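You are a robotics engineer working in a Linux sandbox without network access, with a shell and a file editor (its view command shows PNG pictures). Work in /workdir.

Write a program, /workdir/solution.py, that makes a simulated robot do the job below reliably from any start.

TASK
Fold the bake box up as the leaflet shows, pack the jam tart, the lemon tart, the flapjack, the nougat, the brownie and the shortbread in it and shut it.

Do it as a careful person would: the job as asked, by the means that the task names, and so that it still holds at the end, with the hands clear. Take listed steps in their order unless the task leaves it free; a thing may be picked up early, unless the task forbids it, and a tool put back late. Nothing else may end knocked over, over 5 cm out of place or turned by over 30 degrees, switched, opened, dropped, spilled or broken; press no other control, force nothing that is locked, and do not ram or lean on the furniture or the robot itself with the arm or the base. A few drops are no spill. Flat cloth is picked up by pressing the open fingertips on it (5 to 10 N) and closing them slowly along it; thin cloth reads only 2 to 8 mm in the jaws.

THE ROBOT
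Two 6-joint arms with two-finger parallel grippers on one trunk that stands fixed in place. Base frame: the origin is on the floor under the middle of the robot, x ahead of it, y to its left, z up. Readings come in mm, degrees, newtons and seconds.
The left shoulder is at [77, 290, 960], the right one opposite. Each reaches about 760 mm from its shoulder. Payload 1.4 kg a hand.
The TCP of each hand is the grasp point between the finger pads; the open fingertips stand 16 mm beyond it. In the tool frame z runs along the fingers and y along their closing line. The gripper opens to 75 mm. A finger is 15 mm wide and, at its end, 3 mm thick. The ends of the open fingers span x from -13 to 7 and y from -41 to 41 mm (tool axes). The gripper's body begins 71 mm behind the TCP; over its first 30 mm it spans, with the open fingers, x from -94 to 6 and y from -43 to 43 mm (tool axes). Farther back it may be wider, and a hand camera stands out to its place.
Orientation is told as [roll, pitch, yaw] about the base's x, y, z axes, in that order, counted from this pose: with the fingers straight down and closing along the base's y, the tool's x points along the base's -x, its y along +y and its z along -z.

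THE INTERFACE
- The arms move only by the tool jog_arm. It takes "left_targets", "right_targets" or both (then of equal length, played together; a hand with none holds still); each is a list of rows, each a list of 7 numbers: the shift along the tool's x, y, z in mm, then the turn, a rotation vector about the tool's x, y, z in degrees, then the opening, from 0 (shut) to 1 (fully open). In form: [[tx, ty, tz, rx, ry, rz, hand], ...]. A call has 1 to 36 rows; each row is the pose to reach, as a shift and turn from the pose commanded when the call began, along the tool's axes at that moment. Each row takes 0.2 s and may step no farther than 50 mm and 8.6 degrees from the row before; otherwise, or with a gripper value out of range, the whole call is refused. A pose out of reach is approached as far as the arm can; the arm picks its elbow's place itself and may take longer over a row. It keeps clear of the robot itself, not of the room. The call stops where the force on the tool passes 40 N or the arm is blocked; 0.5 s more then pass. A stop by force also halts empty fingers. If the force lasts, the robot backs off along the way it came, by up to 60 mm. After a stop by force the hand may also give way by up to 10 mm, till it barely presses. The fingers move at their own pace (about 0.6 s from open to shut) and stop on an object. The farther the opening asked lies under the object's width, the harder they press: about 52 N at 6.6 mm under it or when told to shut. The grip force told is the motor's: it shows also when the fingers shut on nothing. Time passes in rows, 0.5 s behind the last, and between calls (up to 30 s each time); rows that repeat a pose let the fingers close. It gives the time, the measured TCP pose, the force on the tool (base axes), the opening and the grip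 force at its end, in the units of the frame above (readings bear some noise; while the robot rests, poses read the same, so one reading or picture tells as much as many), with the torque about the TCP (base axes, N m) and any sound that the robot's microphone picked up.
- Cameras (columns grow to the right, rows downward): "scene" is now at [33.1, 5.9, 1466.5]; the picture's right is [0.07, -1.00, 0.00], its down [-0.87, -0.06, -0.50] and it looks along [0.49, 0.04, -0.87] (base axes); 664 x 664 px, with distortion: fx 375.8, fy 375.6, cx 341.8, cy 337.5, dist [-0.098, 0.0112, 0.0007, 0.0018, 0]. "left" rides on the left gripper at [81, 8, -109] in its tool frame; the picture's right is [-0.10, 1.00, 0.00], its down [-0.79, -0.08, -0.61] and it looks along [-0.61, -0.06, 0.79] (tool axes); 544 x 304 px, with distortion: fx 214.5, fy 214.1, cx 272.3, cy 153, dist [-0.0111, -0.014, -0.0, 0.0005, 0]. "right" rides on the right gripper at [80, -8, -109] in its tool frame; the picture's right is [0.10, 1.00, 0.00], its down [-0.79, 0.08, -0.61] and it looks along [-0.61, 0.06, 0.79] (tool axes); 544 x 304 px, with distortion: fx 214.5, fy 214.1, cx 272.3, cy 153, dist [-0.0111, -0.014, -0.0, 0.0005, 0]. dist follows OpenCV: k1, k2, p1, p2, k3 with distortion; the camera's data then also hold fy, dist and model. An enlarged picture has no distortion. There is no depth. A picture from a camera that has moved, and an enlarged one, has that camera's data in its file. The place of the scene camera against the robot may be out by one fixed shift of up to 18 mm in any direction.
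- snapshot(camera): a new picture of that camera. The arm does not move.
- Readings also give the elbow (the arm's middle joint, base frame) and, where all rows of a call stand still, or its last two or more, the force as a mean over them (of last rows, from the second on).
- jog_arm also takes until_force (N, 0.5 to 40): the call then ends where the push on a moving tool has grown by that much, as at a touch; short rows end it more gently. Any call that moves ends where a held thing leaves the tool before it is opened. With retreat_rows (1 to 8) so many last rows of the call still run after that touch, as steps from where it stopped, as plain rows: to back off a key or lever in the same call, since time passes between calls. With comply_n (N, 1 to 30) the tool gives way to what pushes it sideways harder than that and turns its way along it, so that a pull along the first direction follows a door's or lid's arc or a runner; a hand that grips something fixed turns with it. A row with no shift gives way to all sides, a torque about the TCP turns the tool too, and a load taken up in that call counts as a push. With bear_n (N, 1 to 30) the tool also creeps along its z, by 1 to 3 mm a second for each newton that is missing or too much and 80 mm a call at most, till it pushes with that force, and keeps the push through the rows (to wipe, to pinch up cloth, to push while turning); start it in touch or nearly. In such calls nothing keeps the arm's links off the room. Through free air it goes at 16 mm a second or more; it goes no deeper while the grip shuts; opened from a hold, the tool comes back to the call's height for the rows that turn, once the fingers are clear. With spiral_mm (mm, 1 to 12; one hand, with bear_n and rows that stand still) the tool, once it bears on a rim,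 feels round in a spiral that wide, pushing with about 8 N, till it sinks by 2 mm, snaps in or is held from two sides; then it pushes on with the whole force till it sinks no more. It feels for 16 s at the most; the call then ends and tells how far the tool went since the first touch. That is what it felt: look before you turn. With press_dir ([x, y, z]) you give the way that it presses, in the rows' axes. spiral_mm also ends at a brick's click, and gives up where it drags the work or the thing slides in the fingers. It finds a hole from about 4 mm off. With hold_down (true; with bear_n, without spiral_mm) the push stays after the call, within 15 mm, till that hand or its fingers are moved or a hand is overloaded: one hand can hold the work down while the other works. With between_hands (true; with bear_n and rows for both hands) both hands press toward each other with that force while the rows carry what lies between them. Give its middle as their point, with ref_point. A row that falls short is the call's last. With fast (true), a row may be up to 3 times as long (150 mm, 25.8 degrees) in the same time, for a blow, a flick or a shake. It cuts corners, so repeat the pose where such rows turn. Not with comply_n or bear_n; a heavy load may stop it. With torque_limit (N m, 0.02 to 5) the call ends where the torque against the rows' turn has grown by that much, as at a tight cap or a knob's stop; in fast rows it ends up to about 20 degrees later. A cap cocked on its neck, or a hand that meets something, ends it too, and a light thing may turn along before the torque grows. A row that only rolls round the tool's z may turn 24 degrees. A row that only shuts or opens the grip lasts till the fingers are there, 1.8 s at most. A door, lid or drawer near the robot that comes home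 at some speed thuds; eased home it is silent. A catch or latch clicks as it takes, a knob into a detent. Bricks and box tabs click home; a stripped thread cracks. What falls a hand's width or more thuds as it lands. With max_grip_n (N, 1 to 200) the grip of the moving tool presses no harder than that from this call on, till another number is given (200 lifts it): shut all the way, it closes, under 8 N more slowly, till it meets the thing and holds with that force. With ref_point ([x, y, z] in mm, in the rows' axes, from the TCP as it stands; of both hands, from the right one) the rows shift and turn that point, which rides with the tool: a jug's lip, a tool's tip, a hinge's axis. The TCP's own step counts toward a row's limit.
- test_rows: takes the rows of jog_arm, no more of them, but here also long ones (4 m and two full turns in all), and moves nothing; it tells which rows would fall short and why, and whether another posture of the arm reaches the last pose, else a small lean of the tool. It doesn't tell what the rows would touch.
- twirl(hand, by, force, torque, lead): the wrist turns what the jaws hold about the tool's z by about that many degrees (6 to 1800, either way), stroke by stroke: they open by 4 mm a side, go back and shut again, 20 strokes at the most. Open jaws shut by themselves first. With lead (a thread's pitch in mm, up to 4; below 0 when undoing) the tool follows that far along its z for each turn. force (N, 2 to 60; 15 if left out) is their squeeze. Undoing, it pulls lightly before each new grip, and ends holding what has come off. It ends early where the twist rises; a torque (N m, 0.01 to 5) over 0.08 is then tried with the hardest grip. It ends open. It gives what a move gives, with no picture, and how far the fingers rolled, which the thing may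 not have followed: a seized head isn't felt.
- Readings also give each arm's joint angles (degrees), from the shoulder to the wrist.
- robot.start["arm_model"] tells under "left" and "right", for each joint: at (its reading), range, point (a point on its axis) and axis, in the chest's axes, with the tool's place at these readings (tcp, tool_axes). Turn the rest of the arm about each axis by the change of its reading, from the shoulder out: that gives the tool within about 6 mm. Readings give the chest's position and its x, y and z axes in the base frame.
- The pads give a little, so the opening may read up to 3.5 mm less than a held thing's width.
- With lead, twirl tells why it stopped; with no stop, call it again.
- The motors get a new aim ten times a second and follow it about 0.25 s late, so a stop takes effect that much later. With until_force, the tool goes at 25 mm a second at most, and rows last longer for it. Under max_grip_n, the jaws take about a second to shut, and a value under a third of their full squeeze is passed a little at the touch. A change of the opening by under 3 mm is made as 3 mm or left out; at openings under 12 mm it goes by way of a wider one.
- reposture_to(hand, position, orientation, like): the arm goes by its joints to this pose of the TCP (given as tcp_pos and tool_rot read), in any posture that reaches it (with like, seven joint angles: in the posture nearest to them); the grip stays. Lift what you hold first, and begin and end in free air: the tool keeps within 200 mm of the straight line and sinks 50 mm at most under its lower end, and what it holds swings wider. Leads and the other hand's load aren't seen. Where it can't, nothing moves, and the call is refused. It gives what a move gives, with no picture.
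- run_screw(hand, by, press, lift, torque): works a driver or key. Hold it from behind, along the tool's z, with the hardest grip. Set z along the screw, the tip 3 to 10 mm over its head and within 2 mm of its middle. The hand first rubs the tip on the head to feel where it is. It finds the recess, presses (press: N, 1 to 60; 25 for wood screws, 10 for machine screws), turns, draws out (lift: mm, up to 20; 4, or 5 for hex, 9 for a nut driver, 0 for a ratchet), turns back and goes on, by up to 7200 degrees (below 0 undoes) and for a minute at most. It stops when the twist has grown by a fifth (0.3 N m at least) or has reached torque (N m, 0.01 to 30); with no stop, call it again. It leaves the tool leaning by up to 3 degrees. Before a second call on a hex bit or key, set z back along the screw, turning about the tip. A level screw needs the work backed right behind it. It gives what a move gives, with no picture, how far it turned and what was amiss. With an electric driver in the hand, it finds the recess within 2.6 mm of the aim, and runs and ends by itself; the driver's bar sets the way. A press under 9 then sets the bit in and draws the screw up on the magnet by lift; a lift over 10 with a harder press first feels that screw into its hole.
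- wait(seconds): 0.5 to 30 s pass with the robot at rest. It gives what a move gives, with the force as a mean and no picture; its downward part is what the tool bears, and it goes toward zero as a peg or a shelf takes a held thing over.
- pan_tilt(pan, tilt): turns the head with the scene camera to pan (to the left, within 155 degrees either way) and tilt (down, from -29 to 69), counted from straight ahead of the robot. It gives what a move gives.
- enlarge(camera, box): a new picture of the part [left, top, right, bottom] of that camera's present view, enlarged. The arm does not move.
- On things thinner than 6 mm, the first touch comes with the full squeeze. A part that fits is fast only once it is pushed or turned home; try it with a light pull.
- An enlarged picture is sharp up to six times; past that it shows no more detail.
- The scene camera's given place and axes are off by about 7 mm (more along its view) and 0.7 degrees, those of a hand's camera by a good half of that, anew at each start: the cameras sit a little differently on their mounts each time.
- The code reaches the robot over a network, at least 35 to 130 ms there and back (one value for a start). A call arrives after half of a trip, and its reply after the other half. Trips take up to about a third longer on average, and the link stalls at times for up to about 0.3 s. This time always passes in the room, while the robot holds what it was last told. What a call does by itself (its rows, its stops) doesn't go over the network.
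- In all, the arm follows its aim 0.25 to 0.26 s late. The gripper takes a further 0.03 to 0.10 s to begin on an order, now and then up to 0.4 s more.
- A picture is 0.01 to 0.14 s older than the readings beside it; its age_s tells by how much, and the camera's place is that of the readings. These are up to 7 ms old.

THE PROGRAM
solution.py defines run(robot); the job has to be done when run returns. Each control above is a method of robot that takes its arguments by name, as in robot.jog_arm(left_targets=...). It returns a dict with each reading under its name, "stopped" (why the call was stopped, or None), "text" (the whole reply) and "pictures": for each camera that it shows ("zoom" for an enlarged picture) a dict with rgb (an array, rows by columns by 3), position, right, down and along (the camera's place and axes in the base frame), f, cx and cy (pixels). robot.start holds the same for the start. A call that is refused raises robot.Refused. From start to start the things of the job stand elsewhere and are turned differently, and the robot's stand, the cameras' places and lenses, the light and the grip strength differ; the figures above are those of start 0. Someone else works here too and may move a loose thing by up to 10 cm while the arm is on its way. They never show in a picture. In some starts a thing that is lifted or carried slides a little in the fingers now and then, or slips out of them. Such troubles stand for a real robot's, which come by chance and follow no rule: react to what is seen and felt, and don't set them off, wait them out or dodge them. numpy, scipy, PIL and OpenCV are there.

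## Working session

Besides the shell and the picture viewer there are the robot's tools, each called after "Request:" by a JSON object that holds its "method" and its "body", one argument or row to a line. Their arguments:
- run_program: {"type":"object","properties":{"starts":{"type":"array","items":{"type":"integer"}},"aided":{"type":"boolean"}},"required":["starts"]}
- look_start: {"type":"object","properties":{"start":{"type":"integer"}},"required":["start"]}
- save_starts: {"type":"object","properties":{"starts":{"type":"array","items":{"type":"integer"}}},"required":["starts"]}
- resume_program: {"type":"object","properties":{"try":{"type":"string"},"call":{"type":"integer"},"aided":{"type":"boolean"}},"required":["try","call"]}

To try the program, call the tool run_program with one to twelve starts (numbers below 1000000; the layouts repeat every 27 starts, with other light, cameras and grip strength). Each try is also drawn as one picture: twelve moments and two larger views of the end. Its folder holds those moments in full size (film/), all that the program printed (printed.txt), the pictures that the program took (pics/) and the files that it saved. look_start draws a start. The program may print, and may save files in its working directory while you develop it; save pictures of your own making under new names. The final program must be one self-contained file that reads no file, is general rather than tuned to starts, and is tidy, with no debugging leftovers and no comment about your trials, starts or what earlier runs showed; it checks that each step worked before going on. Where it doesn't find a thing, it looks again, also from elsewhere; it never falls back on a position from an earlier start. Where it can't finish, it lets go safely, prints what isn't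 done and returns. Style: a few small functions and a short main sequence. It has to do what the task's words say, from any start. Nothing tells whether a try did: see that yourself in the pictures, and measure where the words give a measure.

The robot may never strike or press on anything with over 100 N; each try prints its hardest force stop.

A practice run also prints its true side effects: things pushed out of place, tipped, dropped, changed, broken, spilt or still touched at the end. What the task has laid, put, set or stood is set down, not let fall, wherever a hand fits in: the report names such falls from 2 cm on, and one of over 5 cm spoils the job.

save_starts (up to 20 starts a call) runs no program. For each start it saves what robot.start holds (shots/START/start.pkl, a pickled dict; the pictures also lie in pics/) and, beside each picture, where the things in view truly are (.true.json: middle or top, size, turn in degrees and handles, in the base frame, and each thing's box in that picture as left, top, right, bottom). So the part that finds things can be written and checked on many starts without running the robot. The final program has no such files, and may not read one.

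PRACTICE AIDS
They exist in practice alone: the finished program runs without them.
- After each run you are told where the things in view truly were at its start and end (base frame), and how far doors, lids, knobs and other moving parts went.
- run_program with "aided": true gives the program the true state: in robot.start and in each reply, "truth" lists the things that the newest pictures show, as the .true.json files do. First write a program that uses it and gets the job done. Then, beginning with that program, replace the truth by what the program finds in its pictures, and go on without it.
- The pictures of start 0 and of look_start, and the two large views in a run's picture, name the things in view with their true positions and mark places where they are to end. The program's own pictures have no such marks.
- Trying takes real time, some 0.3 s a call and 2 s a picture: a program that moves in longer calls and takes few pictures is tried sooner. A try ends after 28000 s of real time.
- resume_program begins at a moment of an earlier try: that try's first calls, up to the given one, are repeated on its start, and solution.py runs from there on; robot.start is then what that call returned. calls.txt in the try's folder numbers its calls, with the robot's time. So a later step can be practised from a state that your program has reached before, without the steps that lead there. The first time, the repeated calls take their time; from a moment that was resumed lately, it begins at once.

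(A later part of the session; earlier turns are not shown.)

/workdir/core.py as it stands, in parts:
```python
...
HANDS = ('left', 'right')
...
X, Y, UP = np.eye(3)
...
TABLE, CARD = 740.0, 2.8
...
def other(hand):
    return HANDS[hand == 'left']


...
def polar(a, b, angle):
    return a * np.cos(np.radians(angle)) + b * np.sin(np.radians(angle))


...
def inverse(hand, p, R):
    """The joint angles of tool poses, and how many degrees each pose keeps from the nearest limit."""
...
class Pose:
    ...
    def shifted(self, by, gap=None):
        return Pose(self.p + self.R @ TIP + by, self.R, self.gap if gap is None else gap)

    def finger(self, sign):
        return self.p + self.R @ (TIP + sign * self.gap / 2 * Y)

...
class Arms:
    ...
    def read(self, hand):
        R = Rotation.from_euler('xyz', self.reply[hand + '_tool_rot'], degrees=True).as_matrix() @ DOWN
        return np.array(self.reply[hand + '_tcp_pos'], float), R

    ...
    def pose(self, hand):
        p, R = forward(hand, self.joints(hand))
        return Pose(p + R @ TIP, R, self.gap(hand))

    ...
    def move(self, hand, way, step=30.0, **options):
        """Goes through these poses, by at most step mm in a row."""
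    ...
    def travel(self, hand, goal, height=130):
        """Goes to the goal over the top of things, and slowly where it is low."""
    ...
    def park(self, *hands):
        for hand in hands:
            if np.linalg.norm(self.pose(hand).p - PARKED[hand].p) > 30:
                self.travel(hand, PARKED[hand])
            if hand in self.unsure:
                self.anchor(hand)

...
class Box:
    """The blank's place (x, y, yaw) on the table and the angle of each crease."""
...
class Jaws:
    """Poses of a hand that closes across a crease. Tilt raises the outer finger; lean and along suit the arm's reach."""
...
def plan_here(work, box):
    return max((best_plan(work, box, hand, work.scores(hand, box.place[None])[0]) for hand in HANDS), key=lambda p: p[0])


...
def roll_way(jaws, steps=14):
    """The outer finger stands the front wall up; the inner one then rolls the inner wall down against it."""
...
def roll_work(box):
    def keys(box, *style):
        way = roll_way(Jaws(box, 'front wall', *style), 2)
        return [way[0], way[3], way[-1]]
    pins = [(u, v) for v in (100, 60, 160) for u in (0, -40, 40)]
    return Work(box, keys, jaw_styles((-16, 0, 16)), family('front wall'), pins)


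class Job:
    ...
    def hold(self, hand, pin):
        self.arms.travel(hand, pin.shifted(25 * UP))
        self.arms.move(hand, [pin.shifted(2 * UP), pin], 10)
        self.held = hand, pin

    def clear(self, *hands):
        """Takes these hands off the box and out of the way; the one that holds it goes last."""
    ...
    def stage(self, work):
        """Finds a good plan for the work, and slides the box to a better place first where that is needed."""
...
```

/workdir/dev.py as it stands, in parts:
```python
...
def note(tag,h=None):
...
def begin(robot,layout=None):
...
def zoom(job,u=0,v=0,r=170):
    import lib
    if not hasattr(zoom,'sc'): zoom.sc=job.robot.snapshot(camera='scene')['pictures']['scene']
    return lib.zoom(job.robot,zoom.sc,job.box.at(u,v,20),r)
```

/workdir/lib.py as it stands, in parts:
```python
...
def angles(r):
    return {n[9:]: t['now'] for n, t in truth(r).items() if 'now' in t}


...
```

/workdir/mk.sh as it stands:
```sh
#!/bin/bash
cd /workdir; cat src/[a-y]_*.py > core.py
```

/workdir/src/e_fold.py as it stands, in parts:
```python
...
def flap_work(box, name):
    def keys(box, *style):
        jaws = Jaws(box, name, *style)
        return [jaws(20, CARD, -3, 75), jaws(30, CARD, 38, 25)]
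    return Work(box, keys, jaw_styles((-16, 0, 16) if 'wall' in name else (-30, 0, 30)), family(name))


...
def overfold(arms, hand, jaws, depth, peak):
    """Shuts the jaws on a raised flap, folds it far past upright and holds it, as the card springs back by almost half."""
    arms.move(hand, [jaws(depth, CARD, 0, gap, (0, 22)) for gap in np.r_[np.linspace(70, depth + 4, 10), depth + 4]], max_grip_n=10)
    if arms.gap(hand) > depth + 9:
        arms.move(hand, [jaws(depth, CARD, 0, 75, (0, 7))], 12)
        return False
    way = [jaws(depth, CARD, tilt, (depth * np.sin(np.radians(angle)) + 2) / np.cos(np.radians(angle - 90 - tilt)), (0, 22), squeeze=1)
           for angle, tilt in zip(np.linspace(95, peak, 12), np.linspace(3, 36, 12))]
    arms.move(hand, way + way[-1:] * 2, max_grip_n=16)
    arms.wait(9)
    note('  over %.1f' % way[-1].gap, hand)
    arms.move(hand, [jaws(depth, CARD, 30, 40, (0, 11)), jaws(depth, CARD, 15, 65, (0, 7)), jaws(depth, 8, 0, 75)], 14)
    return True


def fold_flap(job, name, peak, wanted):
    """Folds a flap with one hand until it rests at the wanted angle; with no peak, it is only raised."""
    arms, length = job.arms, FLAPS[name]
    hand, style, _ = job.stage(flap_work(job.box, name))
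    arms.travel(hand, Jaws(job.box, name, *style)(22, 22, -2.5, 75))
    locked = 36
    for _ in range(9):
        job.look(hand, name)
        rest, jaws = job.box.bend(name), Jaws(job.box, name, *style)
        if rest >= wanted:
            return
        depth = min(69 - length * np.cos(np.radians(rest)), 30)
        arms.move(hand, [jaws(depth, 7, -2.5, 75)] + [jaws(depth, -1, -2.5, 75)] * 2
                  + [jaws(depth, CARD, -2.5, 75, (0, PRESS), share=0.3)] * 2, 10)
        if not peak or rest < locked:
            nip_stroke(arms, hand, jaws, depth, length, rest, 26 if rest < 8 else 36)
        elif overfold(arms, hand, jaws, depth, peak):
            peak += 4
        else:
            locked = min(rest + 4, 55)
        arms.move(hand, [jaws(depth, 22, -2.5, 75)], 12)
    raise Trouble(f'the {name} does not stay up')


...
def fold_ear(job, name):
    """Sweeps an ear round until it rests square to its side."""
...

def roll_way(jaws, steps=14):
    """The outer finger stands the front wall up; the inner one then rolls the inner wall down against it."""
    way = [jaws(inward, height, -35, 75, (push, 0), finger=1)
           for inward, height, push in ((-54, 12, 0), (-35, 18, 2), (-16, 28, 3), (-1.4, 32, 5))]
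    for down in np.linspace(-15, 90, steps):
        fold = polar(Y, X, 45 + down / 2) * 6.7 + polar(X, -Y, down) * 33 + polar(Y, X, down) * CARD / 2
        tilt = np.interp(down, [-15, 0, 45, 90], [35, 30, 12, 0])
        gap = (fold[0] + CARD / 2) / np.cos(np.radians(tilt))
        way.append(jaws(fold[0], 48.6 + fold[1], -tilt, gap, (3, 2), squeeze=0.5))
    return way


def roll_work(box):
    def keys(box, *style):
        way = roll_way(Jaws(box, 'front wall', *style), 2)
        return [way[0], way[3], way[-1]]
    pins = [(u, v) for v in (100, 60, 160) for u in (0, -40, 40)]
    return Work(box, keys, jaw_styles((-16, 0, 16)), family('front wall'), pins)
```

View /workdir/my/v.jpg

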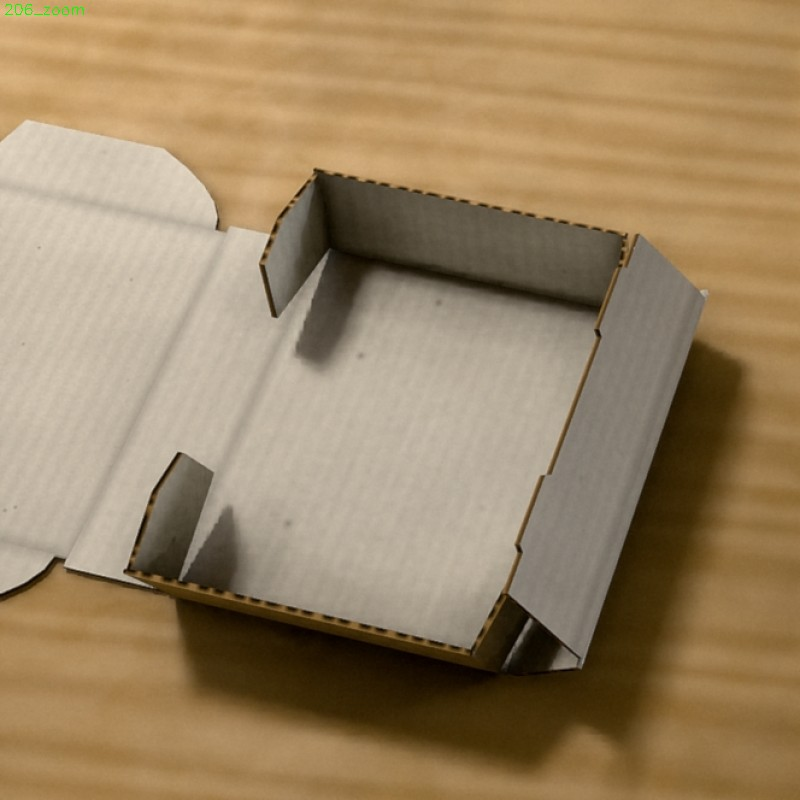

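```bash
cd /workdir; cat > solution.py <<'E'
import sys; sys.path.insert(0,'/workdir')
from dev import *
def run(robot):
    job=begin(robot,18); A=job.arms
    job.box=Box([407,235,-10],{'right side':74.6,'left side':77,'right back ear':87.5,'left back ear':90,'left front ear':77,'right front ear':76,'front wall':40,'wall top':75,'inner wall':4.4})
    A.park(*HANDS)
    try:
        hand,style,pin=job.stage(roll_work(job.box)); print(pin.point, inverse(other(hand),pin.p,pin.R))
        job.hold(other(hand),pin)
        jaws=Jaws(job.box,'front wall',*style); way=roll_way(jaws)
        A.travel(hand,way[0].shifted(70*UP),100); job.look(hand)
        jaws=Jaws(job.box,'front wall',*style); way=roll_way(jaws)
        A.move(hand,[way[0].shifted(60*UP),way[0]],12,max_grip_n=20); note('down',hand); zoom(job,0,-70,110)
        A.move(hand,way[1:4],8); note('up',hand); zoom(job,0,-70,110)
        for k in (4,8,12,15):
            A.move(hand,way[k:k+4 if k<12 else k+3],8); note('roll %.1f'%way[min(k+3,17)].gap,hand); zoom(job,0,-70,110)
        for F in (20,40):
            A.move(hand,[way[-1].shifted(0*UP,3)]*6,max_grip_n=F); note('pinch',hand); robot.snapshot(camera=hand)
        A.move(hand,[way[-1].shifted(0*UP,36)]*4+[way[-1].shifted(60*UP,36)],12); note('off',hand)
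    except Trouble as e: print(e)
    job.clear(*HANDS); job.look(None); zoom(job)
E
```

```text
(no output)
```

Request:
{"method": "resume_program", "body": {
  "try": "038_start18",
  "call": 166,
  "aided": true
}}

```text
start 18: the program ran to its end; ended at 544 s after 36 calls; force stops 0; side effects: none; picture: runs/039_start18/film.png
truly, at the start (base frame, mm): bake box middle [405.0, 189.0, 741.0], turned -89.0 degrees; jam tart middle [385.0, -54.0, 752.0], turned -176.0 degrees; bake box inside top [407.0, 189.0, 743.0], turned -89.0 degrees; lemon tart middle [309.0, -53.0, 752.0], turned 172.0 degrees; flapjack middle [384.0, -129.0, 753.0], turned -177.0 degrees; nougat middle [308.0, -128.0, 754.0], turned 176.0 degrees; brownie middle [383.0, -204.0, 754.0], turned -173.0 degrees; shortbread middle [307.0, -203.0, 752.0], turned 174.0 degrees; baking tray middle [346.0, -129.0, 744.0], turned 179.0 degrees; bake box right front ear middle [304.0, 72.0, 741.0], turned to -0.0 degrees (shut 90.0, open 0.0); bake box front wall middle [305.0, 187.0, 741.0], turned to -0.0 degrees (shut 90.0, open 0.0); bake box right side middle [407.0, 73.0, 741.0], turned to 0.0 degrees (shut 90.0, open 0.0); bake box wall top middle [278.0, 186.0, 741.0], turned to -0.0 degrees (shut 90.0, open 0.0); bake box inner wall middle [251.0, 186.0, 741.0], turned to 0.0 degrees (shut 90.0, open 0.0); bake box right back ear middle [507.0, 75.0, 741.0], turned to 0.0 degrees (shut 90.0, open 0.0); bake box left front ear middle [300.0, 302.0, 741.0], turned to -0.0 degrees (shut 90.0, open 0.0)
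truly, at the end (base frame, mm): bake box middle [374.0, 147.0, 741.0], turned -11.0 degrees; jam tart middle [385.0, -54.0, 752.0], turned -176.0 degrees; bake box inside top [375.0, 149.0, 743.0], turned -11.0 degrees; lemon tart middle [309.0, -53.0, 752.0], turned 172.0 degrees; flapjack middle [384.0, -129.0, 753.0], turned -177.0 degrees; nougat middle [308.0, -128.0, 754.0], turned 176.0 degrees; brownie middle [383.0, -204.0, 754.0], turned -173.0 degrees; shortbread middle [307.0, -203.0, 752.0], turned 174.0 degrees; bake box left lid wing middle [309.0, 361.0, 752.0], turned to 0.3 degrees (shut 90.0, open 0.0); bake box lid flap middle [428.0, 427.0, 759.0], turned to 0.4 degrees (shut 90.0, open 0.0); bake box lid middle [411.0, 338.0, 751.0], turned to -0.3 degrees (shut 90.0, open 0.0); bake box left back ear middle [319.0, 232.0, 770.0], turned to 89.8 degrees (shut 90.0, open 0.0); bake box back wall middle [393.0, 245.0, 744.0], turned to 5.0 degrees (shut 90.0, open 0.0); bake box left side middle [280.0, 165.0, 765.0], turned to 78.5 degrees (shut 90.0, open 0.0); baking tray middle [346.0, -129.0, 744.0], turned 179.0 degrees; bake box right lid wing middle [515.0, 321.0, 752.0], turned to 0.1 degrees (shut 90.0, open 0.0)
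truly, parts that move: bake box right front ear turns from 90 (shut) to 0 (open) degrees: -0 at the start, -0 to 104.2 on the way, 80.9 at the end; bake box front wall turns from 90 (shut) to 0 (open) degrees: -0 at the start, -0 to 79.4 on the way, 54.9 at the end; bake box right side turns from 90 (shut) to 0 (open) degrees: 0 at the start, 0 to 88.3 on the way, 78.7 at the end; bake box wall top turns from 90 (shut) to 0 (open) degrees: -0 at the start, -0.1 to 146.4 on the way, 86.2 at the end; bake box inner wall turns from 90 (shut) to 0 (open) degrees: 0 at the start, -0.1 to 15.8 on the way, 9 at the end; bake box right back ear turns from 90 (shut) to 0 (open) degrees: 0 at the start, -1.3 to 148.4 on the way, 87.4 at the end; bake box left front ear turns from 90 (shut) to 0 (open) degrees: -0 at the start, -0 to 105.7 on the way, 80.9 at the end; bake box left side turns from 90 (shut) to 0 (open) degrees: 78.8 at the start, 74.6 to 80.3 on the way, 78.5 at the end
480 plan -11 -> 25 [array([370., 150., -10.]), 'left', ('right side', 1, 0)] LBE 90 LS 77 RBE 88 LFE 77 [407 235 -10   0] 
486   look [-0.4  0.8 -1.6] RS 75 RFE 76 IW 4 FW 40 WT 75  
494   slid RS 88 RFE 83 FW 38 [376 155 -10   1] g 2.8 f 12
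496   look RS 80 RFE 76  
496 plan 24 right (-1, 0, 16)   
[354.  260.4 742.8] (array([ -4.3,  32.5, 118.1,  29.4,   0. , -24.3]), np.float64(56.90522513711366))
513   look [1.6 2.1 2.7]   
516 down   g 75.0 f 0
519 up WT 70 FW 79 LFE 100 RFE 98  g 75.0 f 0
521 roll 43.3 WT 74 FW 62 LFE 80 RFE 81  g 49.7 f 13
523 roll 33.6 FW 71 LFE 93 RFE 92 LS 75  g 49.5 f 16
525 roll 18.1 FW 76 LFE 101 RFE 99  g 49.2 f 16
526 roll 9.0 IW 6 FW 79 LFE 106 RFE 104 LS 77  g 49.2 f 16
528 pinch WT 83 FW 73 LFE 101 RFE 99 LS 80  g 49.0 f 16
530 pinch   g 48.8 f 36
533 off IW 9 FW 55 WT 86 BW 14 LFE 81 RFE 81 [376 157 -10  14] g 48.8 f 36
544   look BW 5 [374 147 -11   0]
```

```bash
cd /workdir; ./mont.py 39 'pics/*zoom.png@-7:-1' -w 460 -c 3
```

```text
/workdir/runs/039_start18 6
```

View /workdir/my/v.jpg

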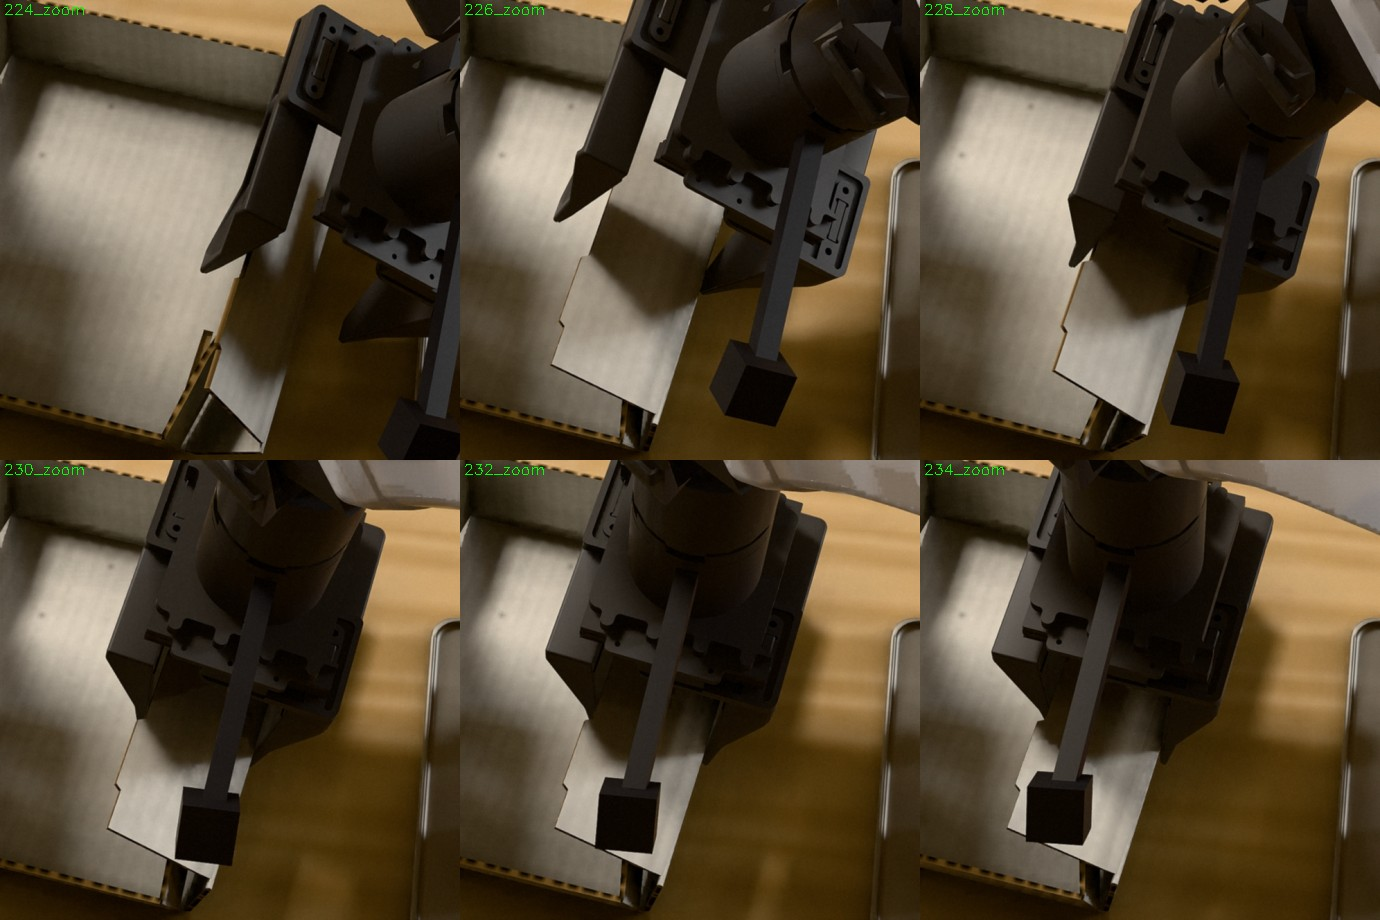

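```bash
cd /workdir; grep -n "" runs/039_start18/calls.txt | sed -n 166,182p | tr '\n' ';'; python3 - <<'E'
s=open('src/e_fold.py').read()
a=s.index('def roll_way'); b=s.index('def roll_work')
s=s[:a]+'''def roll_way(jaws, steps=14):
    """The outer finger stands the front wall up; the inner one then rolls the inner wall down against it."""
    way = [jaws(inward, height, -tilt, 75, (push, 0), finger=1)
           for inward, height, tilt, push in ((-52, 14, 35, 0), (-32, 20, 40, 2), (-15, 28, 50, 5), (-1.4, 34, 55, 8))]
    for down in np.linspace(-20, 90, steps):
        fold = polar(Y, X, 45 + down / 2) * 6.7 + polar(X, -Y, down) * np.interp(down, [0, 90], [25, 33]) + polar(Y, X, down) * CARD / 2
        tilt, push, press = (np.interp(down, [-20, 0, 45, 90], x) for x in ([48, 38, 15, 0], [8, 7, 6, 8], [0, 4, 7, 4]))
        gap = (fold[0] + CARD / 2) / np.cos(np.radians(tilt))
        way.append(jaws(fold[0], 48.6 + fold[1], -tilt, gap, (push, press), squeeze=0.5, share=0.3))
    return way


'''+s[b:]
open('src/e_fold.py','w').write(s)
E
./mk.sh; cat > solution.py <<'E'
import sys; sys.path.insert(0,'/workdir')
from dev import *
def run(robot):
    job=begin(robot,18); A=job.arms
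    job.box=Box([376,155,-10],{'right side':80,'left side':77,'right back ear':87.5,'left back ear':90,'left front ear':77,'right front ear':76,'front wall':39,'wall top':75,'inner wall':4.4})
    A.park(*HANDS)
    try:
        hand,style,pin=job.stage(roll_work(job.box))
        job.hold(other(hand),pin)
        jaws=Jaws(job.box,'front wall',*style); way=roll_way(jaws)
        A.travel(hand,way[0].shifted(70*UP),100); job.look(hand)
        jaws=Jaws(job.box,'front wall',*style); way=roll_way(jaws)
        A.move(hand,[way[0].shifted(60*UP),way[0]],12,max_grip_n=30); note('down',hand)
        A.move(hand,way[1:4],8); note('up',hand); zoom(job,0,-70,110)
        for k in (4,7,10,13,16):
            A.move(hand,way[k:k+3],8); note('roll %.1f'%way[min(k+2,17)].gap,hand); zoom(job,0,-70,110)
        P=way[-1]; P.gap=3
        if A.gap(hand)<25:
          for F in (20,40):
            A.move(hand,[P]*6,max_grip_n=F); note('pinch',hand); robot.snapshot(camera=hand)
        g=min(75,A.gap(hand)+25)
        A.move(hand,[way[-1].shifted(0*UP,g)]*4+[way[-1].shifted(60*UP,g)],12); note('off',hand)
    except Trouble as e: print(e)
    job.clear(*HANDS); job.look(None); zoom(job)
E
```

```text
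166:166 478.4 s enlarge;167:167 479.2 s reposture_to;168:168 480.0 s reposture_to;169:169 485.9 s jog_arm;170:170 486.0 s snapshot;171:171 491.0 s jog_arm;172:172 494.2 s jog_arm;173:173 496.4 s jog_arm;174:174 496.5 s snapshot;175:175 502.2 s jog_arm;176:176 505.9 s jog_arm;177:177 507.8 s jog_arm;178:178 513.3 s jog_arm;179:179 513.3 s snapshot;180:180 515.5 s jog_arm;181:181 515.6 s snapshot;182:182 515.7 s enlarge;
```

Request:
{"method": "resume_program", "body": {
  "try": "039_start18",
  "call": 175,
  "aided": true
}}

```text
start 18: the program ran to its end; ended at 547 s after 30 calls; force stops 0; side effects: none; picture: runs/040_start18/film.png
truly, at the start (base frame, mm): bake box middle [405.0, 189.0, 741.0], turned -89.0 degrees; jam tart middle [385.0, -54.0, 752.0], turned -176.0 degrees; bake box inside top [407.0, 189.0, 743.0], turned -89.0 degrees; lemon tart middle [309.0, -53.0, 752.0], turned 172.0 degrees; flapjack middle [384.0, -129.0, 753.0], turned -177.0 degrees; nougat middle [308.0, -128.0, 754.0], turned 176.0 degrees; brownie middle [383.0, -204.0, 754.0], turned -173.0 degrees; shortbread middle [307.0, -203.0, 752.0], turned 174.0 degrees; baking tray middle [346.0, -129.0, 744.0], turned 179.0 degrees; bake box right front ear middle [304.0, 72.0, 741.0], turned to -0.0 degrees (shut 90.0, open 0.0); bake box front wall middle [305.0, 187.0, 741.0], turned to -0.0 degrees (shut 90.0, open 0.0); bake box right side middle [407.0, 73.0, 741.0], turned to 0.0 degrees (shut 90.0, open 0.0); bake box wall top middle [278.0, 186.0, 741.0], turned to -0.0 degrees (shut 90.0, open 0.0); bake box inner wall middle [251.0, 186.0, 741.0], turned to 0.0 degrees (shut 90.0, open 0.0); bake box right back ear middle [507.0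, 75.0, 741.0], turned to 0.0 degrees (shut 90.0, open 0.0); bake box left front ear middle [300.0, 302.0, 741.0], turned to -0.0 degrees (shut 90.0, open 0.0)
truly, at the end (base frame, mm): bake box middle [376.0, 156.0, 742.0], turned -10.0 degrees; jam tart middle [385.0, -54.0, 752.0], turned -176.0 degrees; bake box inside top [376.0, 158.0, 743.0], turned -10.0 degrees; lemon tart middle [309.0, -53.0, 752.0], turned 172.0 degrees; flapjack middle [384.0, -129.0, 753.0], turned -177.0 degrees; nougat middle [308.0, -128.0, 754.0], turned 176.0 degrees; brownie middle [383.0, -204.0, 754.0], turned -173.0 degrees; shortbread middle [307.0, -203.0, 752.0], turned 174.0 degrees; bake box left lid wing middle [307.0, 369.0, 742.0], turned to 0.1 degrees (shut 90.0, open 0.0); bake box lid flap middle [426.0, 437.0, 742.0], turned to 0.4 degrees (shut 90.0, open 0.0); bake box left back ear middle [320.0, 240.0, 770.0], turned to 89.9 degrees (shut 90.0, open 0.0); bake box lid middle [410.0, 348.0, 741.0], turned to 0.0 degrees (shut 90.0, open 0.0); bake box back wall middle [393.0, 255.0, 742.0], turned to -0.0 degrees (shut 90.0, open 0.0); bake box left side middle [281.0, 173.0, 765.0], turned to 78.7 degrees (shut 90.0, open 0.0); baking tray middle [346.0, -129.0, 744.0], turned 179.0 degrees; bake box right lid wing middle [514.0, 333.0, 742.0], turned to 0.2 degrees (shut 90.0, open 0.0)
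truly, parts that move: bake box right front ear turns from 90 (shut) to 0 (open) degrees: -0 at the start, -0 to 120.5 on the way, 80.3 at the end; bake box front wall turns from 90 (shut) to 0 (open) degrees: -0 at the start, -0 to 93.4 on the way, 53.1 at the end; bake box right side turns from 90 (shut) to 0 (open) degrees: 0 at the start, 0 to 88.3 on the way, 80.3 at the end; bake box wall top turns from 90 (shut) to 0 (open) degrees: -0 at the start, -0 to 82.1 on the way, 82.1 at the end; bake box inner wall turns from 90 (shut) to 0 (open) degrees: 0 at the start, 0 to 9.7 on the way, 5 at the end; bake box right back ear turns from 90 (shut) to 0 (open) degrees: 0 at the start, 0 to 87.5 on the way, 87.5 at the end; bake box left front ear turns from 90 (shut) to 0 (open) degrees: -0 at the start, -0 to 119.5 on the way, 79.1 at the end; bake box left lid wing turns from 90 (shut) to 0 (open) degrees: 0.1 at the start, 0.1 to 0.1 on the way, 0.1 at the end
504 plan 24 right (-1, 0, 16) LBE 90 LS 77 [376 155 -10   0] 
515   look [0.9 1.7 2. ] IW 4 WT 75 FW 38 LFE 77  
517 down RFE 76  g 75.0 f 0
520 up WT 66 FW 88 LFE 110 RFE 109  g 75.0 f 0
523 roll 39.6 FW 93 LFE 116 RFE 115  g 39.3 f 4
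524 roll 35.8 IW 8  g 35.6 f 0
526 roll 28.7 IW 10 LFE 117 RFE 116  g 31.3 f 12
527 roll 18.1 WT 72 IW 5 RFE 120  g 17.7 f 0
528 roll 9.0 LS 83  g 7.6 f 0
530 pinch WT 74 LFE 119  g 3.5 f 0
532 pinch   g 3.5 f 0
536 off WT 82 FW 53 LFE 79 RFE 80  g 28.1 f 0
547   look LS 79
```

```bash
cd /workdir; ./mont.py -1 'pics/*zoom.png@-7:' -w 350 -c 4
```

```text
/workdir/runs/040_start18 7
```

View /workdir/my/v.jpg

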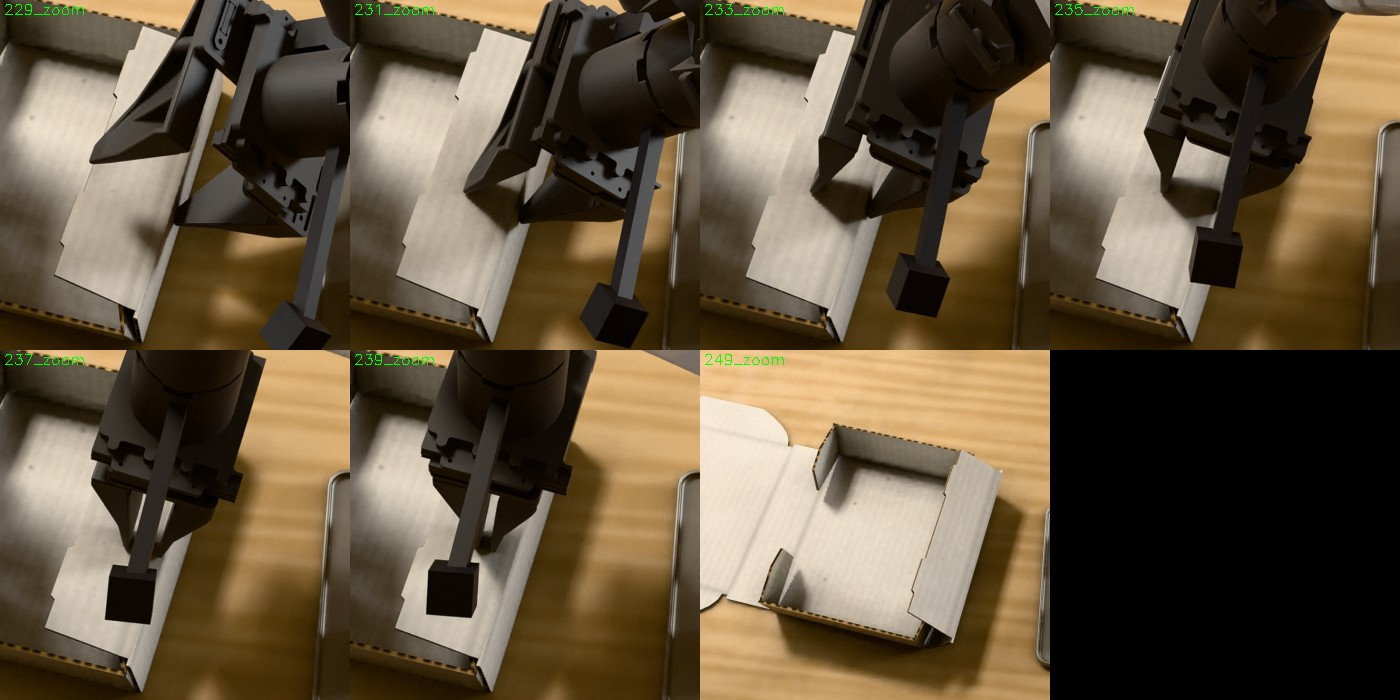

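```bash
cd /workdir; python3 - <<'E'
s=open('src/e_fold.py').read()
s=s.replace("depth = min(69 - length * np.cos(np.radians(rest)), 30)","depth = min(69 - length * np.cos(np.radians(rest)), 30 if not peak or rest < locked else 40)")
s=s.replace("arms.move(hand, way + way[-1:] * 2, max_grip_n=16)","arms.move(hand, way + way[-1:] * 2, max_grip_n=20)")
open('src/e_fold.py','w').write(s)
E
./mk.sh; cat > solution.py <<'E'
import sys; sys.path.insert(0,'/workdir')
from dev import *
def run(robot):
    job=begin(robot); A=job.arms
    A.park(*HANDS); job.look(None); job.box=Box(job.box.place)
    try:
        for name in sorted(('left side','right side'),key=lambda n:-plan_here(flap_work(job.box,n),job.box)[0]): fold_flap(job,name,156,86)
        for name in ('left front ear','right front ear','left back ear','right back ear'): fold_ear(job,name)
        fold_flap(job,'wall top',150,80)
        fold_flap(job,'front wall',None,26)
    except Trouble as e: print(e)
    job.clear(*HANDS); job.look(None); zoom(job); print(job.box.place,{n:round(a) for n,a in job.box.angles.items() if abs(a)>2})
E
```

```text
(no output)
```

Request:
{"method": "run_program", "body": {
  "starts": [18,2],
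  "aided": true
}}

```text
start 18: the program ran to its end; ended at 106 s after 50 calls; force stops 0; side effects: none; picture: runs/041_start18/film.png
truly, at the start (base frame, mm): bake box middle [405.0, 189.0, 741.0], turned -89.0 degrees; jam tart middle [385.0, -54.0, 752.0], turned -176.0 degrees; bake box inside top [407.0, 189.0, 743.0], turned -89.0 degrees; lemon tart middle [309.0, -53.0, 752.0], turned 172.0 degrees; flapjack middle [384.0, -129.0, 753.0], turned -177.0 degrees; nougat middle [308.0, -128.0, 754.0], turned 176.0 degrees; brownie middle [383.0, -204.0, 754.0], turned -173.0 degrees; shortbread middle [307.0, -203.0, 752.0], turned 174.0 degrees; baking tray middle [346.0, -129.0, 744.0], turned 179.0 degrees; bake box right front ear middle [304.0, 72.0, 741.0], turned to -0.0 degrees (shut 90.0, open 0.0); bake box front wall middle [305.0, 187.0, 741.0], turned to -0.0 degrees (shut 90.0, open 0.0); bake box right side middle [407.0, 73.0, 741.0], turned to 0.0 degrees (shut 90.0, open 0.0); bake box wall top middle [278.0, 186.0, 741.0], turned to -0.0 degrees (shut 90.0, open 0.0); bake box inner wall middle [251.0, 186.0, 741.0], turned to 0.0 degrees (shut 90.0, open 0.0); bake box right back ear middle [507.0, 75.0, 741.0], turned to 0.0 degrees (shut 90.0, open 0.0); bake box left front ear middle [300.0, 302.0, 741.0], turned to -0.0 degrees (shut 90.0, open 0.0)
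truly, at the end (base frame, mm): bake box middle [406.0, 171.0, 742.0], turned -90.0 degrees; jam tart middle [385.0, -54.0, 752.0], turned -176.0 degrees; bake box inside top [408.0, 171.0, 743.0], turned -90.0 degrees; lemon tart middle [309.0, -53.0, 752.0], turned 172.0 degrees; flapjack middle [384.0, -129.0, 753.0], turned -177.0 degrees; nougat middle [308.0, -128.0, 754.0], turned 176.0 degrees; brownie middle [383.0, -204.0, 754.0], turned -173.0 degrees; shortbread middle [307.0, -203.0, 752.0], turned 174.0 degrees; bake box left front ear middle [304.0, 265.0, 765.0], turned to 0.2 degrees (shut 90.0, open 0.0); bake box left side middle [406.0, 265.0, 765.0], turned to 82.4 degrees (shut 90.0, open 0.0); bake box inner wall middle [253.0, 171.0, 742.0], turned to -0.0 degrees (shut 90.0, open 0.0); bake box wall top middle [279.0, 171.0, 742.0], turned to -0.0 degrees (shut 90.0, open 0.0); bake box front wall middle [306.0, 171.0, 742.0], turned to -0.2 degrees (shut 90.0, open 0.0); baking tray middle [346.0, -129.0, 744.0], turned 179.0 degrees; bake box left back ear middle [506.0, 265.0, 765.0], turned to 0.2 degrees (shut 90.0, open 0.0)
truly, parts that move: bake box right front ear turns from 90 (shut) to 0 (open) degrees: -0 at the start, -0 to -0 on the way, -0 at the end; bake box front wall turns from 90 (shut) to 0 (open) degrees: -0 at the start, -0.2 to 0.1 on the way, -0.2 at the end; bake box right side turns from 90 (shut) to 0 (open) degrees: 0 at the start, 0 to 0 on the way, 0 at the end; bake box wall top turns from 90 (shut) to 0 (open) degrees: -0 at the start, -0 to -0 on the way, -0 at the end; bake box inner wall turns from 90 (shut) to 0 (open) degrees: 0 at the start, 0 to 0 on the way, -0 at the end; bake box right back ear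 turns from 90 (shut) to 0 (open) degrees: 0 at the start, 0 to 0 on the way, 0 at the end; bake box left front ear turns from 90 (shut) to 0 (open) degrees: -0 at the start, -7 to 0.2 on the way, 0.2 at the end; bake box left side turns from 90 (shut) to 0 (open) degrees: 0 at the start, 0 to 137.8 on the way, 82.4 at the end
  8   look  [405 189 -89   0] 
  8 plan 25 left (1, 0, 0)   
 13   look [-2.4 -1.4 -1.7]   
 23   stroke 22.0/21.8 chord 66.0 LS 40 [405 191 -89   0] g 63.9 f 8
 26   look LS 17  
 36   stroke 22.8/23.9 chord 56.9 LS 71  g 49.7 f 6
 39   look LS 37  
 47   look  [405 189 -89   0] 
 54   look  [406 187 -89   0] 
 64   stroke 26.5/30.0 chord 41.4 LS 113 [406 191 -89   0] g 32.9 f 0
 68   look LS 62  
 86   over 20.1 LS 138 LFE -7 LBE -7  g 20.9 f 5
 90   look LS 82 LFE -0 LBE -0 [406 189 -89   0] 
100 STOP stopped in row 14 (left hand): the held thing left the tool; the commanded pose is now the measured one LS 114  g 16.6 f 1
the left arm was stopped: stopped in row 14 (left hand): the held thing left the tool; the commanded pose is now the measured one
106   look LS 82 [406 171 -90   0] 
[406. 171. -90.] {'left side': 82}

start 2: the program ran to its end; ended at 169 s after 65 calls; force stops 0; side effects: none; picture: runs/041_start2/film.png
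truly, at the start (base frame, mm): bake box middle [393.0, 192.0, 741.0], turned 7.0 degrees; jam tart middle [399.0, -97.0, 752.0], turned -138.0 degrees; bake box inside top [392.0, 194.0, 743.0], turned 7.0 degrees; lemon tart middle [339.0, -143.0, 752.0], turned -150.0 degrees; flapjack middle [444.0, -157.0, 753.0], turned -139.0 degrees; nougat middle [384.0, -203.0, 754.0], turned -146.0 degrees; brownie middle [489.0, -217.0, 754.0], turned -135.0 degrees; shortbread middle [429.0, -263.0, 752.0], turned -148.0 degrees; baking tray middle [414.0, -180.0, 744.0], turned -143.0 degrees; bake box left front ear middle [291.0, 77.0, 741.0], turned to -0.0 degrees (shut 90.0, open 0.0); bake box left side middle [278.0, 178.0, 741.0], turned to 0.0 degrees (shut 90.0, open 0.0); bake box front wall middle [405.0, 92.0, 741.0], turned to -0.0 degrees (shut 90.0, open 0.0); bake box wall top middle [408.0, 66.0, 741.0], turned to -0.0 degrees (shut 90.0, open 0.0); bake box inner wall middle [411.0, 40.0, 741.0], turned to 0.0 degrees (shut 90.0, open 0.0); bake box left back ear middle [267.0, 277.0, 741.0], turned to 0.0 degrees (shut 90.0, open 0.0); bake box back wall middle [381.0, 292.0, 741.0], turned to -0.0 degrees (shut 90.0, open 0.0)
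truly, at the end (base frame, mm): bake box middle [336.0, 190.0, 742.0], turned 1.0 degrees; jam tart middle [399.0, -97.0, 752.0], turned -138.0 degrees; bake box inside top [336.0, 191.0, 743.0], turned 1.0 degrees; lemon tart middle [339.0, -143.0, 752.0], turned -150.0 degrees; flapjack middle [444.0, -157.0, 753.0], turned -139.0 degrees; nougat middle [384.0, -203.0, 754.0], turned -146.0 degrees; brownie middle [489.0, -217.0, 754.0], turned -135.0 degrees; shortbread middle [429.0, -263.0, 752.0], turned -148.0 degrees; bake box left lid wing middle [228.0, 386.0, 742.0], turned to 0.0 degrees (shut 90.0, open 0.0); bake box lid flap middle [332.0, 475.0, 741.0], turned to 0.0 degrees (shut 90.0, open 0.0); bake box lid middle [333.0, 385.0, 742.0], turned to -0.0 degrees (shut 90.0, open 0.0); bake box left back ear middle [220.0, 287.0, 742.0], turned to 0.0 degrees (shut 90.0, open 0.0); bake box back wall middle [335.0, 290.0, 742.0], turned to -0.0 degrees (shut 90.0, open 0.0); bake box right lid wing middle [438.0, 389.0, 742.0], turned to 0.0 degrees (shut 90.0, open 0.0); bake box right back ear middle [429.0, 291.0, 765.0], turned to 0.0 degrees (shut 90.0, open 0.0); bake box left side middle [221.0, 188.0, 742.0], turned to 0.0 degrees (shut 90.0, open 0.0)
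truly, parts that move: bake box left front ear turns from 90 (shut) to 0 (open) degrees: -0 at the start, -0 to -0 on the way, -0 at the end; bake box left side turns from 90 (shut) to 0 (open) degrees: 0 at the start, 0 to 0 on the way, 0 at the end; bake box front wall turns from 90 (shut) to 0 (open) degrees: -0 at the start, -0 to 0.1 on the way, 0 at the end; bake box wall top turns from 90 (shut) to 0 (open) degrees: -0 at the start, -0 to -0 on the way, -0 at the end; bake box inner wall turns from 90 (shut) to 0 (open) degrees: 0 at the start, 0 to 0 on the way, -0 at the end; bake box left back ear turns from 90 (shut) to 0 (open) degrees: 0 at the start, 0 to 0 on the way, 0 at the end; bake box back wall turns from 90 (shut) to 0 (open) degrees: -0 at the start, -0 to -0 on the way, -0 at the end; bake box left lid wing turns from 90 (shut) to 0 (open) degrees: 0 at the start, 0 to 0 on the way, 0 at the end
  8   look  [393 192   7   0] 
  8 plan 25 left (1, 0, 0)   
 14   look [-1.  -0.1 -1.5]   
 24   stroke 12.0/21.8 chord 57.7   g 50.4 f 0
 28   look   
 35   look   
 46   stroke 12.4/21.8 chord 58.0 RS 12  g 51.6 f 0
 51   look  [391 192   6   0] 
 60   stroke 12.1/22.7 chord 54.0 RS 48 [383 191   5   0] g 47.2 f 0
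 65   look RS 23 [381 191   5   0] 
 75   stroke 15.3/25.5 chord 50.9 RS 65 [373 191   5   0] g 43.6 f 0
 80   look RS 34 [369 191   4   0] 
 90   stroke 18.7/29.7 chord 44.2 RS 98  g 35.2 f 0
 94   look RS 52 [364 190   3   0] 
113   over 20.1 RS 136 RBE -3 RFE -3  g 20.4 f 3
117   look RS 80 [355 190   3   0] 
136   over 17.9 RS 138 RBE -7 RFE -7  g 18.8 f 5
140   look RS 82 RBE -0 RFE -0 [346 190   2   0] 
159   over 15.5 RS 139 RBE -9 RFE -9  g 16.8 f 5
the right side does not stay up
169   look RBE 0 [336 190   1   0] 
[336. 190.   1.] {'right side': 82}
```

```bash
cd /workdir; awk '$2>396 && $2<402' runs/038_start18/calls.txt; python3 - <<'E'
s=open('src/e_fold.py').read()
a=s.index('def roll_way'); b=s.index('def roll_work')
s=s[:a]+'''def roll_way(jaws):
    """The inner finger stands the front wall up and rolls the inner wall over, while the outer one comes to back it."""
    way = [jaws(-76, 7, -50, 3)]
    for wall, fold, radius, tilt, play, force in ((15, 45, 12, 50, 0, 3), (35, 45, 12, 50, 0, 4), (55, 45, 11, 50, 0, 4), (75, 45, 10, 50, 0, 5),
                                                  (90, 45, 10, 50, 5, 6), (90, 55, 18, 50, 5, 7), (90, 70, 27, 48, 3, 7), (90, 90, 30, 38, 1, 9),
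                                                  (90, 112, 32, 26, 0, 10), (90, 135, 35, 15, 0, 10), (90, 158, 37, 6, 0, 6), (90, 180, 39, 0, 0, 3)):
        top, down = polar(-X, Y, wall + min(fold, 45 + fold / 4)), polar(-X, Y, wall + fold)
        push = polar(Y, X, wall + fold)
        tip = CARD / 2 * (Y - push) + 47.2 * polar(-X, Y, wall) + 6.7 * top + (radius - 6.7) * down
        gap = max(3, (tip[0] + CARD / 2) / np.cos(np.radians(tilt)) + play)
        way.append(jaws(*tip[:2], -tilt, gap, (max(force * push[0], 6 * wall / 90), -force * push[1])))
    return way


'''+s[b:]
s=s.replace("way = roll_way(Jaws(box, 'front wall', *style), 2)\n        return [way[0], way[3], way[-1]]","way = roll_way(Jaws(box, 'front wall', *style))\n        return [way[0], way[5], way[-1]]")
open('src/e_fold.py','w').write(s)
E
./mk.sh; cat > solution.py <<'E'
import sys; sys.path.insert(0,'/workdir')
from dev import *
def run(robot):
    job=begin(robot,18); A=job.arms
    job.box=Box([407,236,-10],{'right side':75,'left side':78,'right back ear':87.5,'left back ear':90,'left front ear':77,'right front ear':76,'front wall':0,'wall top':37,'inner wall':5})
    A.park(*HANDS)
    try:
        hand,style,pin=job.stage(roll_work(job.box))
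        job.hold(other(hand),pin)
        jaws=Jaws(job.box,'front wall',*style); way=roll_way(jaws); off=50*UP+33*jaws.out
        A.travel(hand,way[0].shifted(off),100); job.look(hand)
        jaws=Jaws(job.box,'front wall',*style); way=roll_way(jaws)
        A.move(hand,[way[0].shifted(off),way[0]],12,max_grip_n=30); note('down',hand)
        for k in range(1,13):
            A.move(hand,way[k:k+1],6); e=A.pose(hand).finger(-style[0])-way[k].finger(-style[0])
            note('%d g%.0f e %.0f %.0f'%(k,way[k].gap,-e@jaws.out,e[2]),hand)
            if k in (2,5,7,9,10,12): zoom(job,0,-70,110)
        P=way[-1]; P.gap=3
        if 6<A.gap(hand)<25:
          for F in (20,40):
            A.move(hand,[P]*6,max_grip_n=F); note('pinch',hand); robot.snapshot(camera=hand)
        g=min(75,A.gap(hand)+25)
        A.move(hand,[way[-1].shifted(0*UP,g)]*4+[way[-1].shifted(60*UP,g)],12); note('off',hand)
    except Trouble as e: print(e)
    job.clear(*HANDS); job.look(None); zoom(job)
E
```

```text
132 396.6 s jog_arm
133 398.1 s jog_arm
134 398.1 s snapshot
135 400.9 s jog_arm
```

Request:
{"method": "resume_program", "body": {
  "try": "038_start18",
  "call": 134,
  "aided": true
}}

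```text
start 18: the program ran to its end; ended at 478 s after 44 calls; force stops 0; side effects: none; picture: runs/042_start18/film.png
truly, at the start (base frame, mm): bake box middle [405.0, 189.0, 741.0], turned -89.0 degrees; jam tart middle [385.0, -54.0, 752.0], turned -176.0 degrees; bake box inside top [407.0, 189.0, 743.0], turned -89.0 degrees; lemon tart middle [309.0, -53.0, 752.0], turned 172.0 degrees; flapjack middle [384.0, -129.0, 753.0], turned -177.0 degrees; nougat middle [308.0, -128.0, 754.0], turned 176.0 degrees; brownie middle [383.0, -204.0, 754.0], turned -173.0 degrees; shortbread middle [307.0, -203.0, 752.0], turned 174.0 degrees; baking tray middle [346.0, -129.0, 744.0], turned 179.0 degrees; bake box right front ear middle [304.0, 72.0, 741.0], turned to -0.0 degrees (shut 90.0, open 0.0); bake box front wall middle [305.0, 187.0, 741.0], turned to -0.0 degrees (shut 90.0, open 0.0); bake box right side middle [407.0, 73.0, 741.0], turned to 0.0 degrees (shut 90.0, open 0.0); bake box wall top middle [278.0, 186.0, 741.0], turned to -0.0 degrees (shut 90.0, open 0.0); bake box inner wall middle [251.0, 186.0, 741.0], turned to 0.0 degrees (shut 90.0, open 0.0); bake box right back ear middle [507.0, 75.0, 741.0], turned to 0.0 degrees (shut 90.0, open 0.0); bake box left front ear middle [300.0, 302.0, 741.0], turned to -0.0 degrees (shut 90.0, open 0.0)
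truly, at the end (base frame, mm): bake box middle [335.0, 192.0, 742.0], turned 0.0 degrees; jam tart middle [385.0, -54.0, 752.0], turned -176.0 degrees; bake box inside top [335.0, 194.0, 743.0], turned 0.0 degrees; lemon tart middle [309.0, -53.0, 752.0], turned 172.0 degrees; flapjack middle [384.0, -129.0, 753.0], turned -177.0 degrees; nougat middle [308.0, -128.0, 754.0], turned 176.0 degrees; brownie middle [383.0, -204.0, 754.0], turned -173.0 degrees; shortbread middle [307.0, -203.0, 752.0], turned 174.0 degrees; bake box left lid wing middle [231.0, 391.0, 742.0], turned to 0.1 degrees (shut 90.0, open 0.0); bake box lid flap middle [336.0, 478.0, 742.0], turned to 0.1 degrees (shut 90.0, open 0.0); bake box lid middle [336.0, 388.0, 741.0], turned to 0.0 degrees (shut 90.0, open 0.0); bake box left back ear middle [265.0, 266.0, 770.0], turned to 90.0 degrees (shut 90.0, open 0.0); bake box back wall middle [336.0, 293.0, 742.0], turned to -0.0 degrees (shut 90.0, open 0.0); bake box right lid wing middle [441.0, 390.0, 742.0], turned to 0.1 degrees (shut 90.0, open 0.0); bake box right back ear middle [405.0, 267.0, 769.0], turned to 87.6 degrees (shut 90.0, open 0.0); bake box left side middle [239.0, 193.0, 765.0], turned to 78.1 degrees (shut 90.0, open 0.0)
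truly, parts that move: bake box right front ear turns from 90 (shut) to 0 (open) degrees: -0 at the start, -0 to 105.2 on the way, 76.1 at the end; bake box front wall turns from 90 (shut) to 0 (open) degrees: -0 at the start, -0 to 11.8 on the way, 0.7 at the end; bake box right side turns from 90 (shut) to 0 (open) degrees: 0 at the start, 0 to 88.8 on the way, 79.8 at the end; bake box wall top turns from 90 (shut) to 0 (open) degrees: -0 at the start, -0.1 to 156.7 on the way, 89.6 at the end; bake box inner wall turns from 90 (shut) to 0 (open) degrees: 0 at the start, -0.1 to 15.8 on the way, 4 at the end; bake box right back ear turns from 90 (shut) to 0 (open) degrees: 0 at the start, -1.3 to 148.4 on the way, 87.6 at the end; bake box left front ear turns from 90 (shut) to 0 (open) degrees: -0 at the start, -0 to 104.7 on the way, 77.1 at the end; bake box left side turns from 90 (shut) to 0 (open) degrees: 78.8 at the start, 78.1 to 78.8 on the way, 78.1 at the end
405 plan -12 -> 19 [array([330., 190.,   0.]), 'left', ('right side', 1, 0)] LBE 90 LS 79 LFE 77 RBE 88 [407 235 -10   0] 
411   look [-0.7 -1.6 -2.5] RS 74 RFE 76 WT 37 IW 5  
419   slid RS 89 [335 193   0   0] g 2.8 f 12
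421   look RS 80  
421 plan 17 right (-1, 10, -16)   
439   look [-2.7 -1.1 -1.6]   
441 down   g 2.8 f 0
443 1 g3 e -0 4 WT 54 FW 6 BW 2 [335 193   0   3] g 2.3 f 0
445 2 g3 e -5 0 IW 7 WT 67 FW 11 BW 4 [335 193   0   5] g 2.3 f 0
446 3 g3 e 0 1 IW 13 WT 97 [335 193   0   3] g 2.5 f 0
447 4 g3 e 0 -3 WT 111 BW 0 RFE 79 LFE 80 [335 192   0   0] g 2.8 f 1
448 5 g17 e 2 -6 FW 6 WT 128 RFE 87 LFE 87  g 16.8 f 0
450 6 g29 e 2 -7 FW 1 WT 137 RFE 89 LFE 89  g 28.8 f 0
451 7 g42 e 2 -8 WT 147 RFE 95 LFE 95  g 41.4 f 0
452 8 g40 e 3 -11 WT 153 RFE 98 LFE 98  g 41.2 f 0
453 9 g35 e 3 -11 WT 155 RFE 102 LFE 101  g 35.0 f 0
455 10 g30 e 6 -7 WT 157 RFE 105 LFE 105  g 29.2 f 1
457 11 g21 e 40 11 RFE 76 LFE 77 IW 4 WT 90  g 20.9 f 0
458 12 g10 e 48 15   g 9.7 f 0
460 pinch   g 3.5 f 0
462 pinch   g 3.5 f 0
465 off   g 29.0 f 0
478   look
```

```bash
cd /workdir; ./mont.py -1 'pics/*zoom.png@-7:' -w 350 -c 4
```

```text
/workdir/runs/042_start18 7
```

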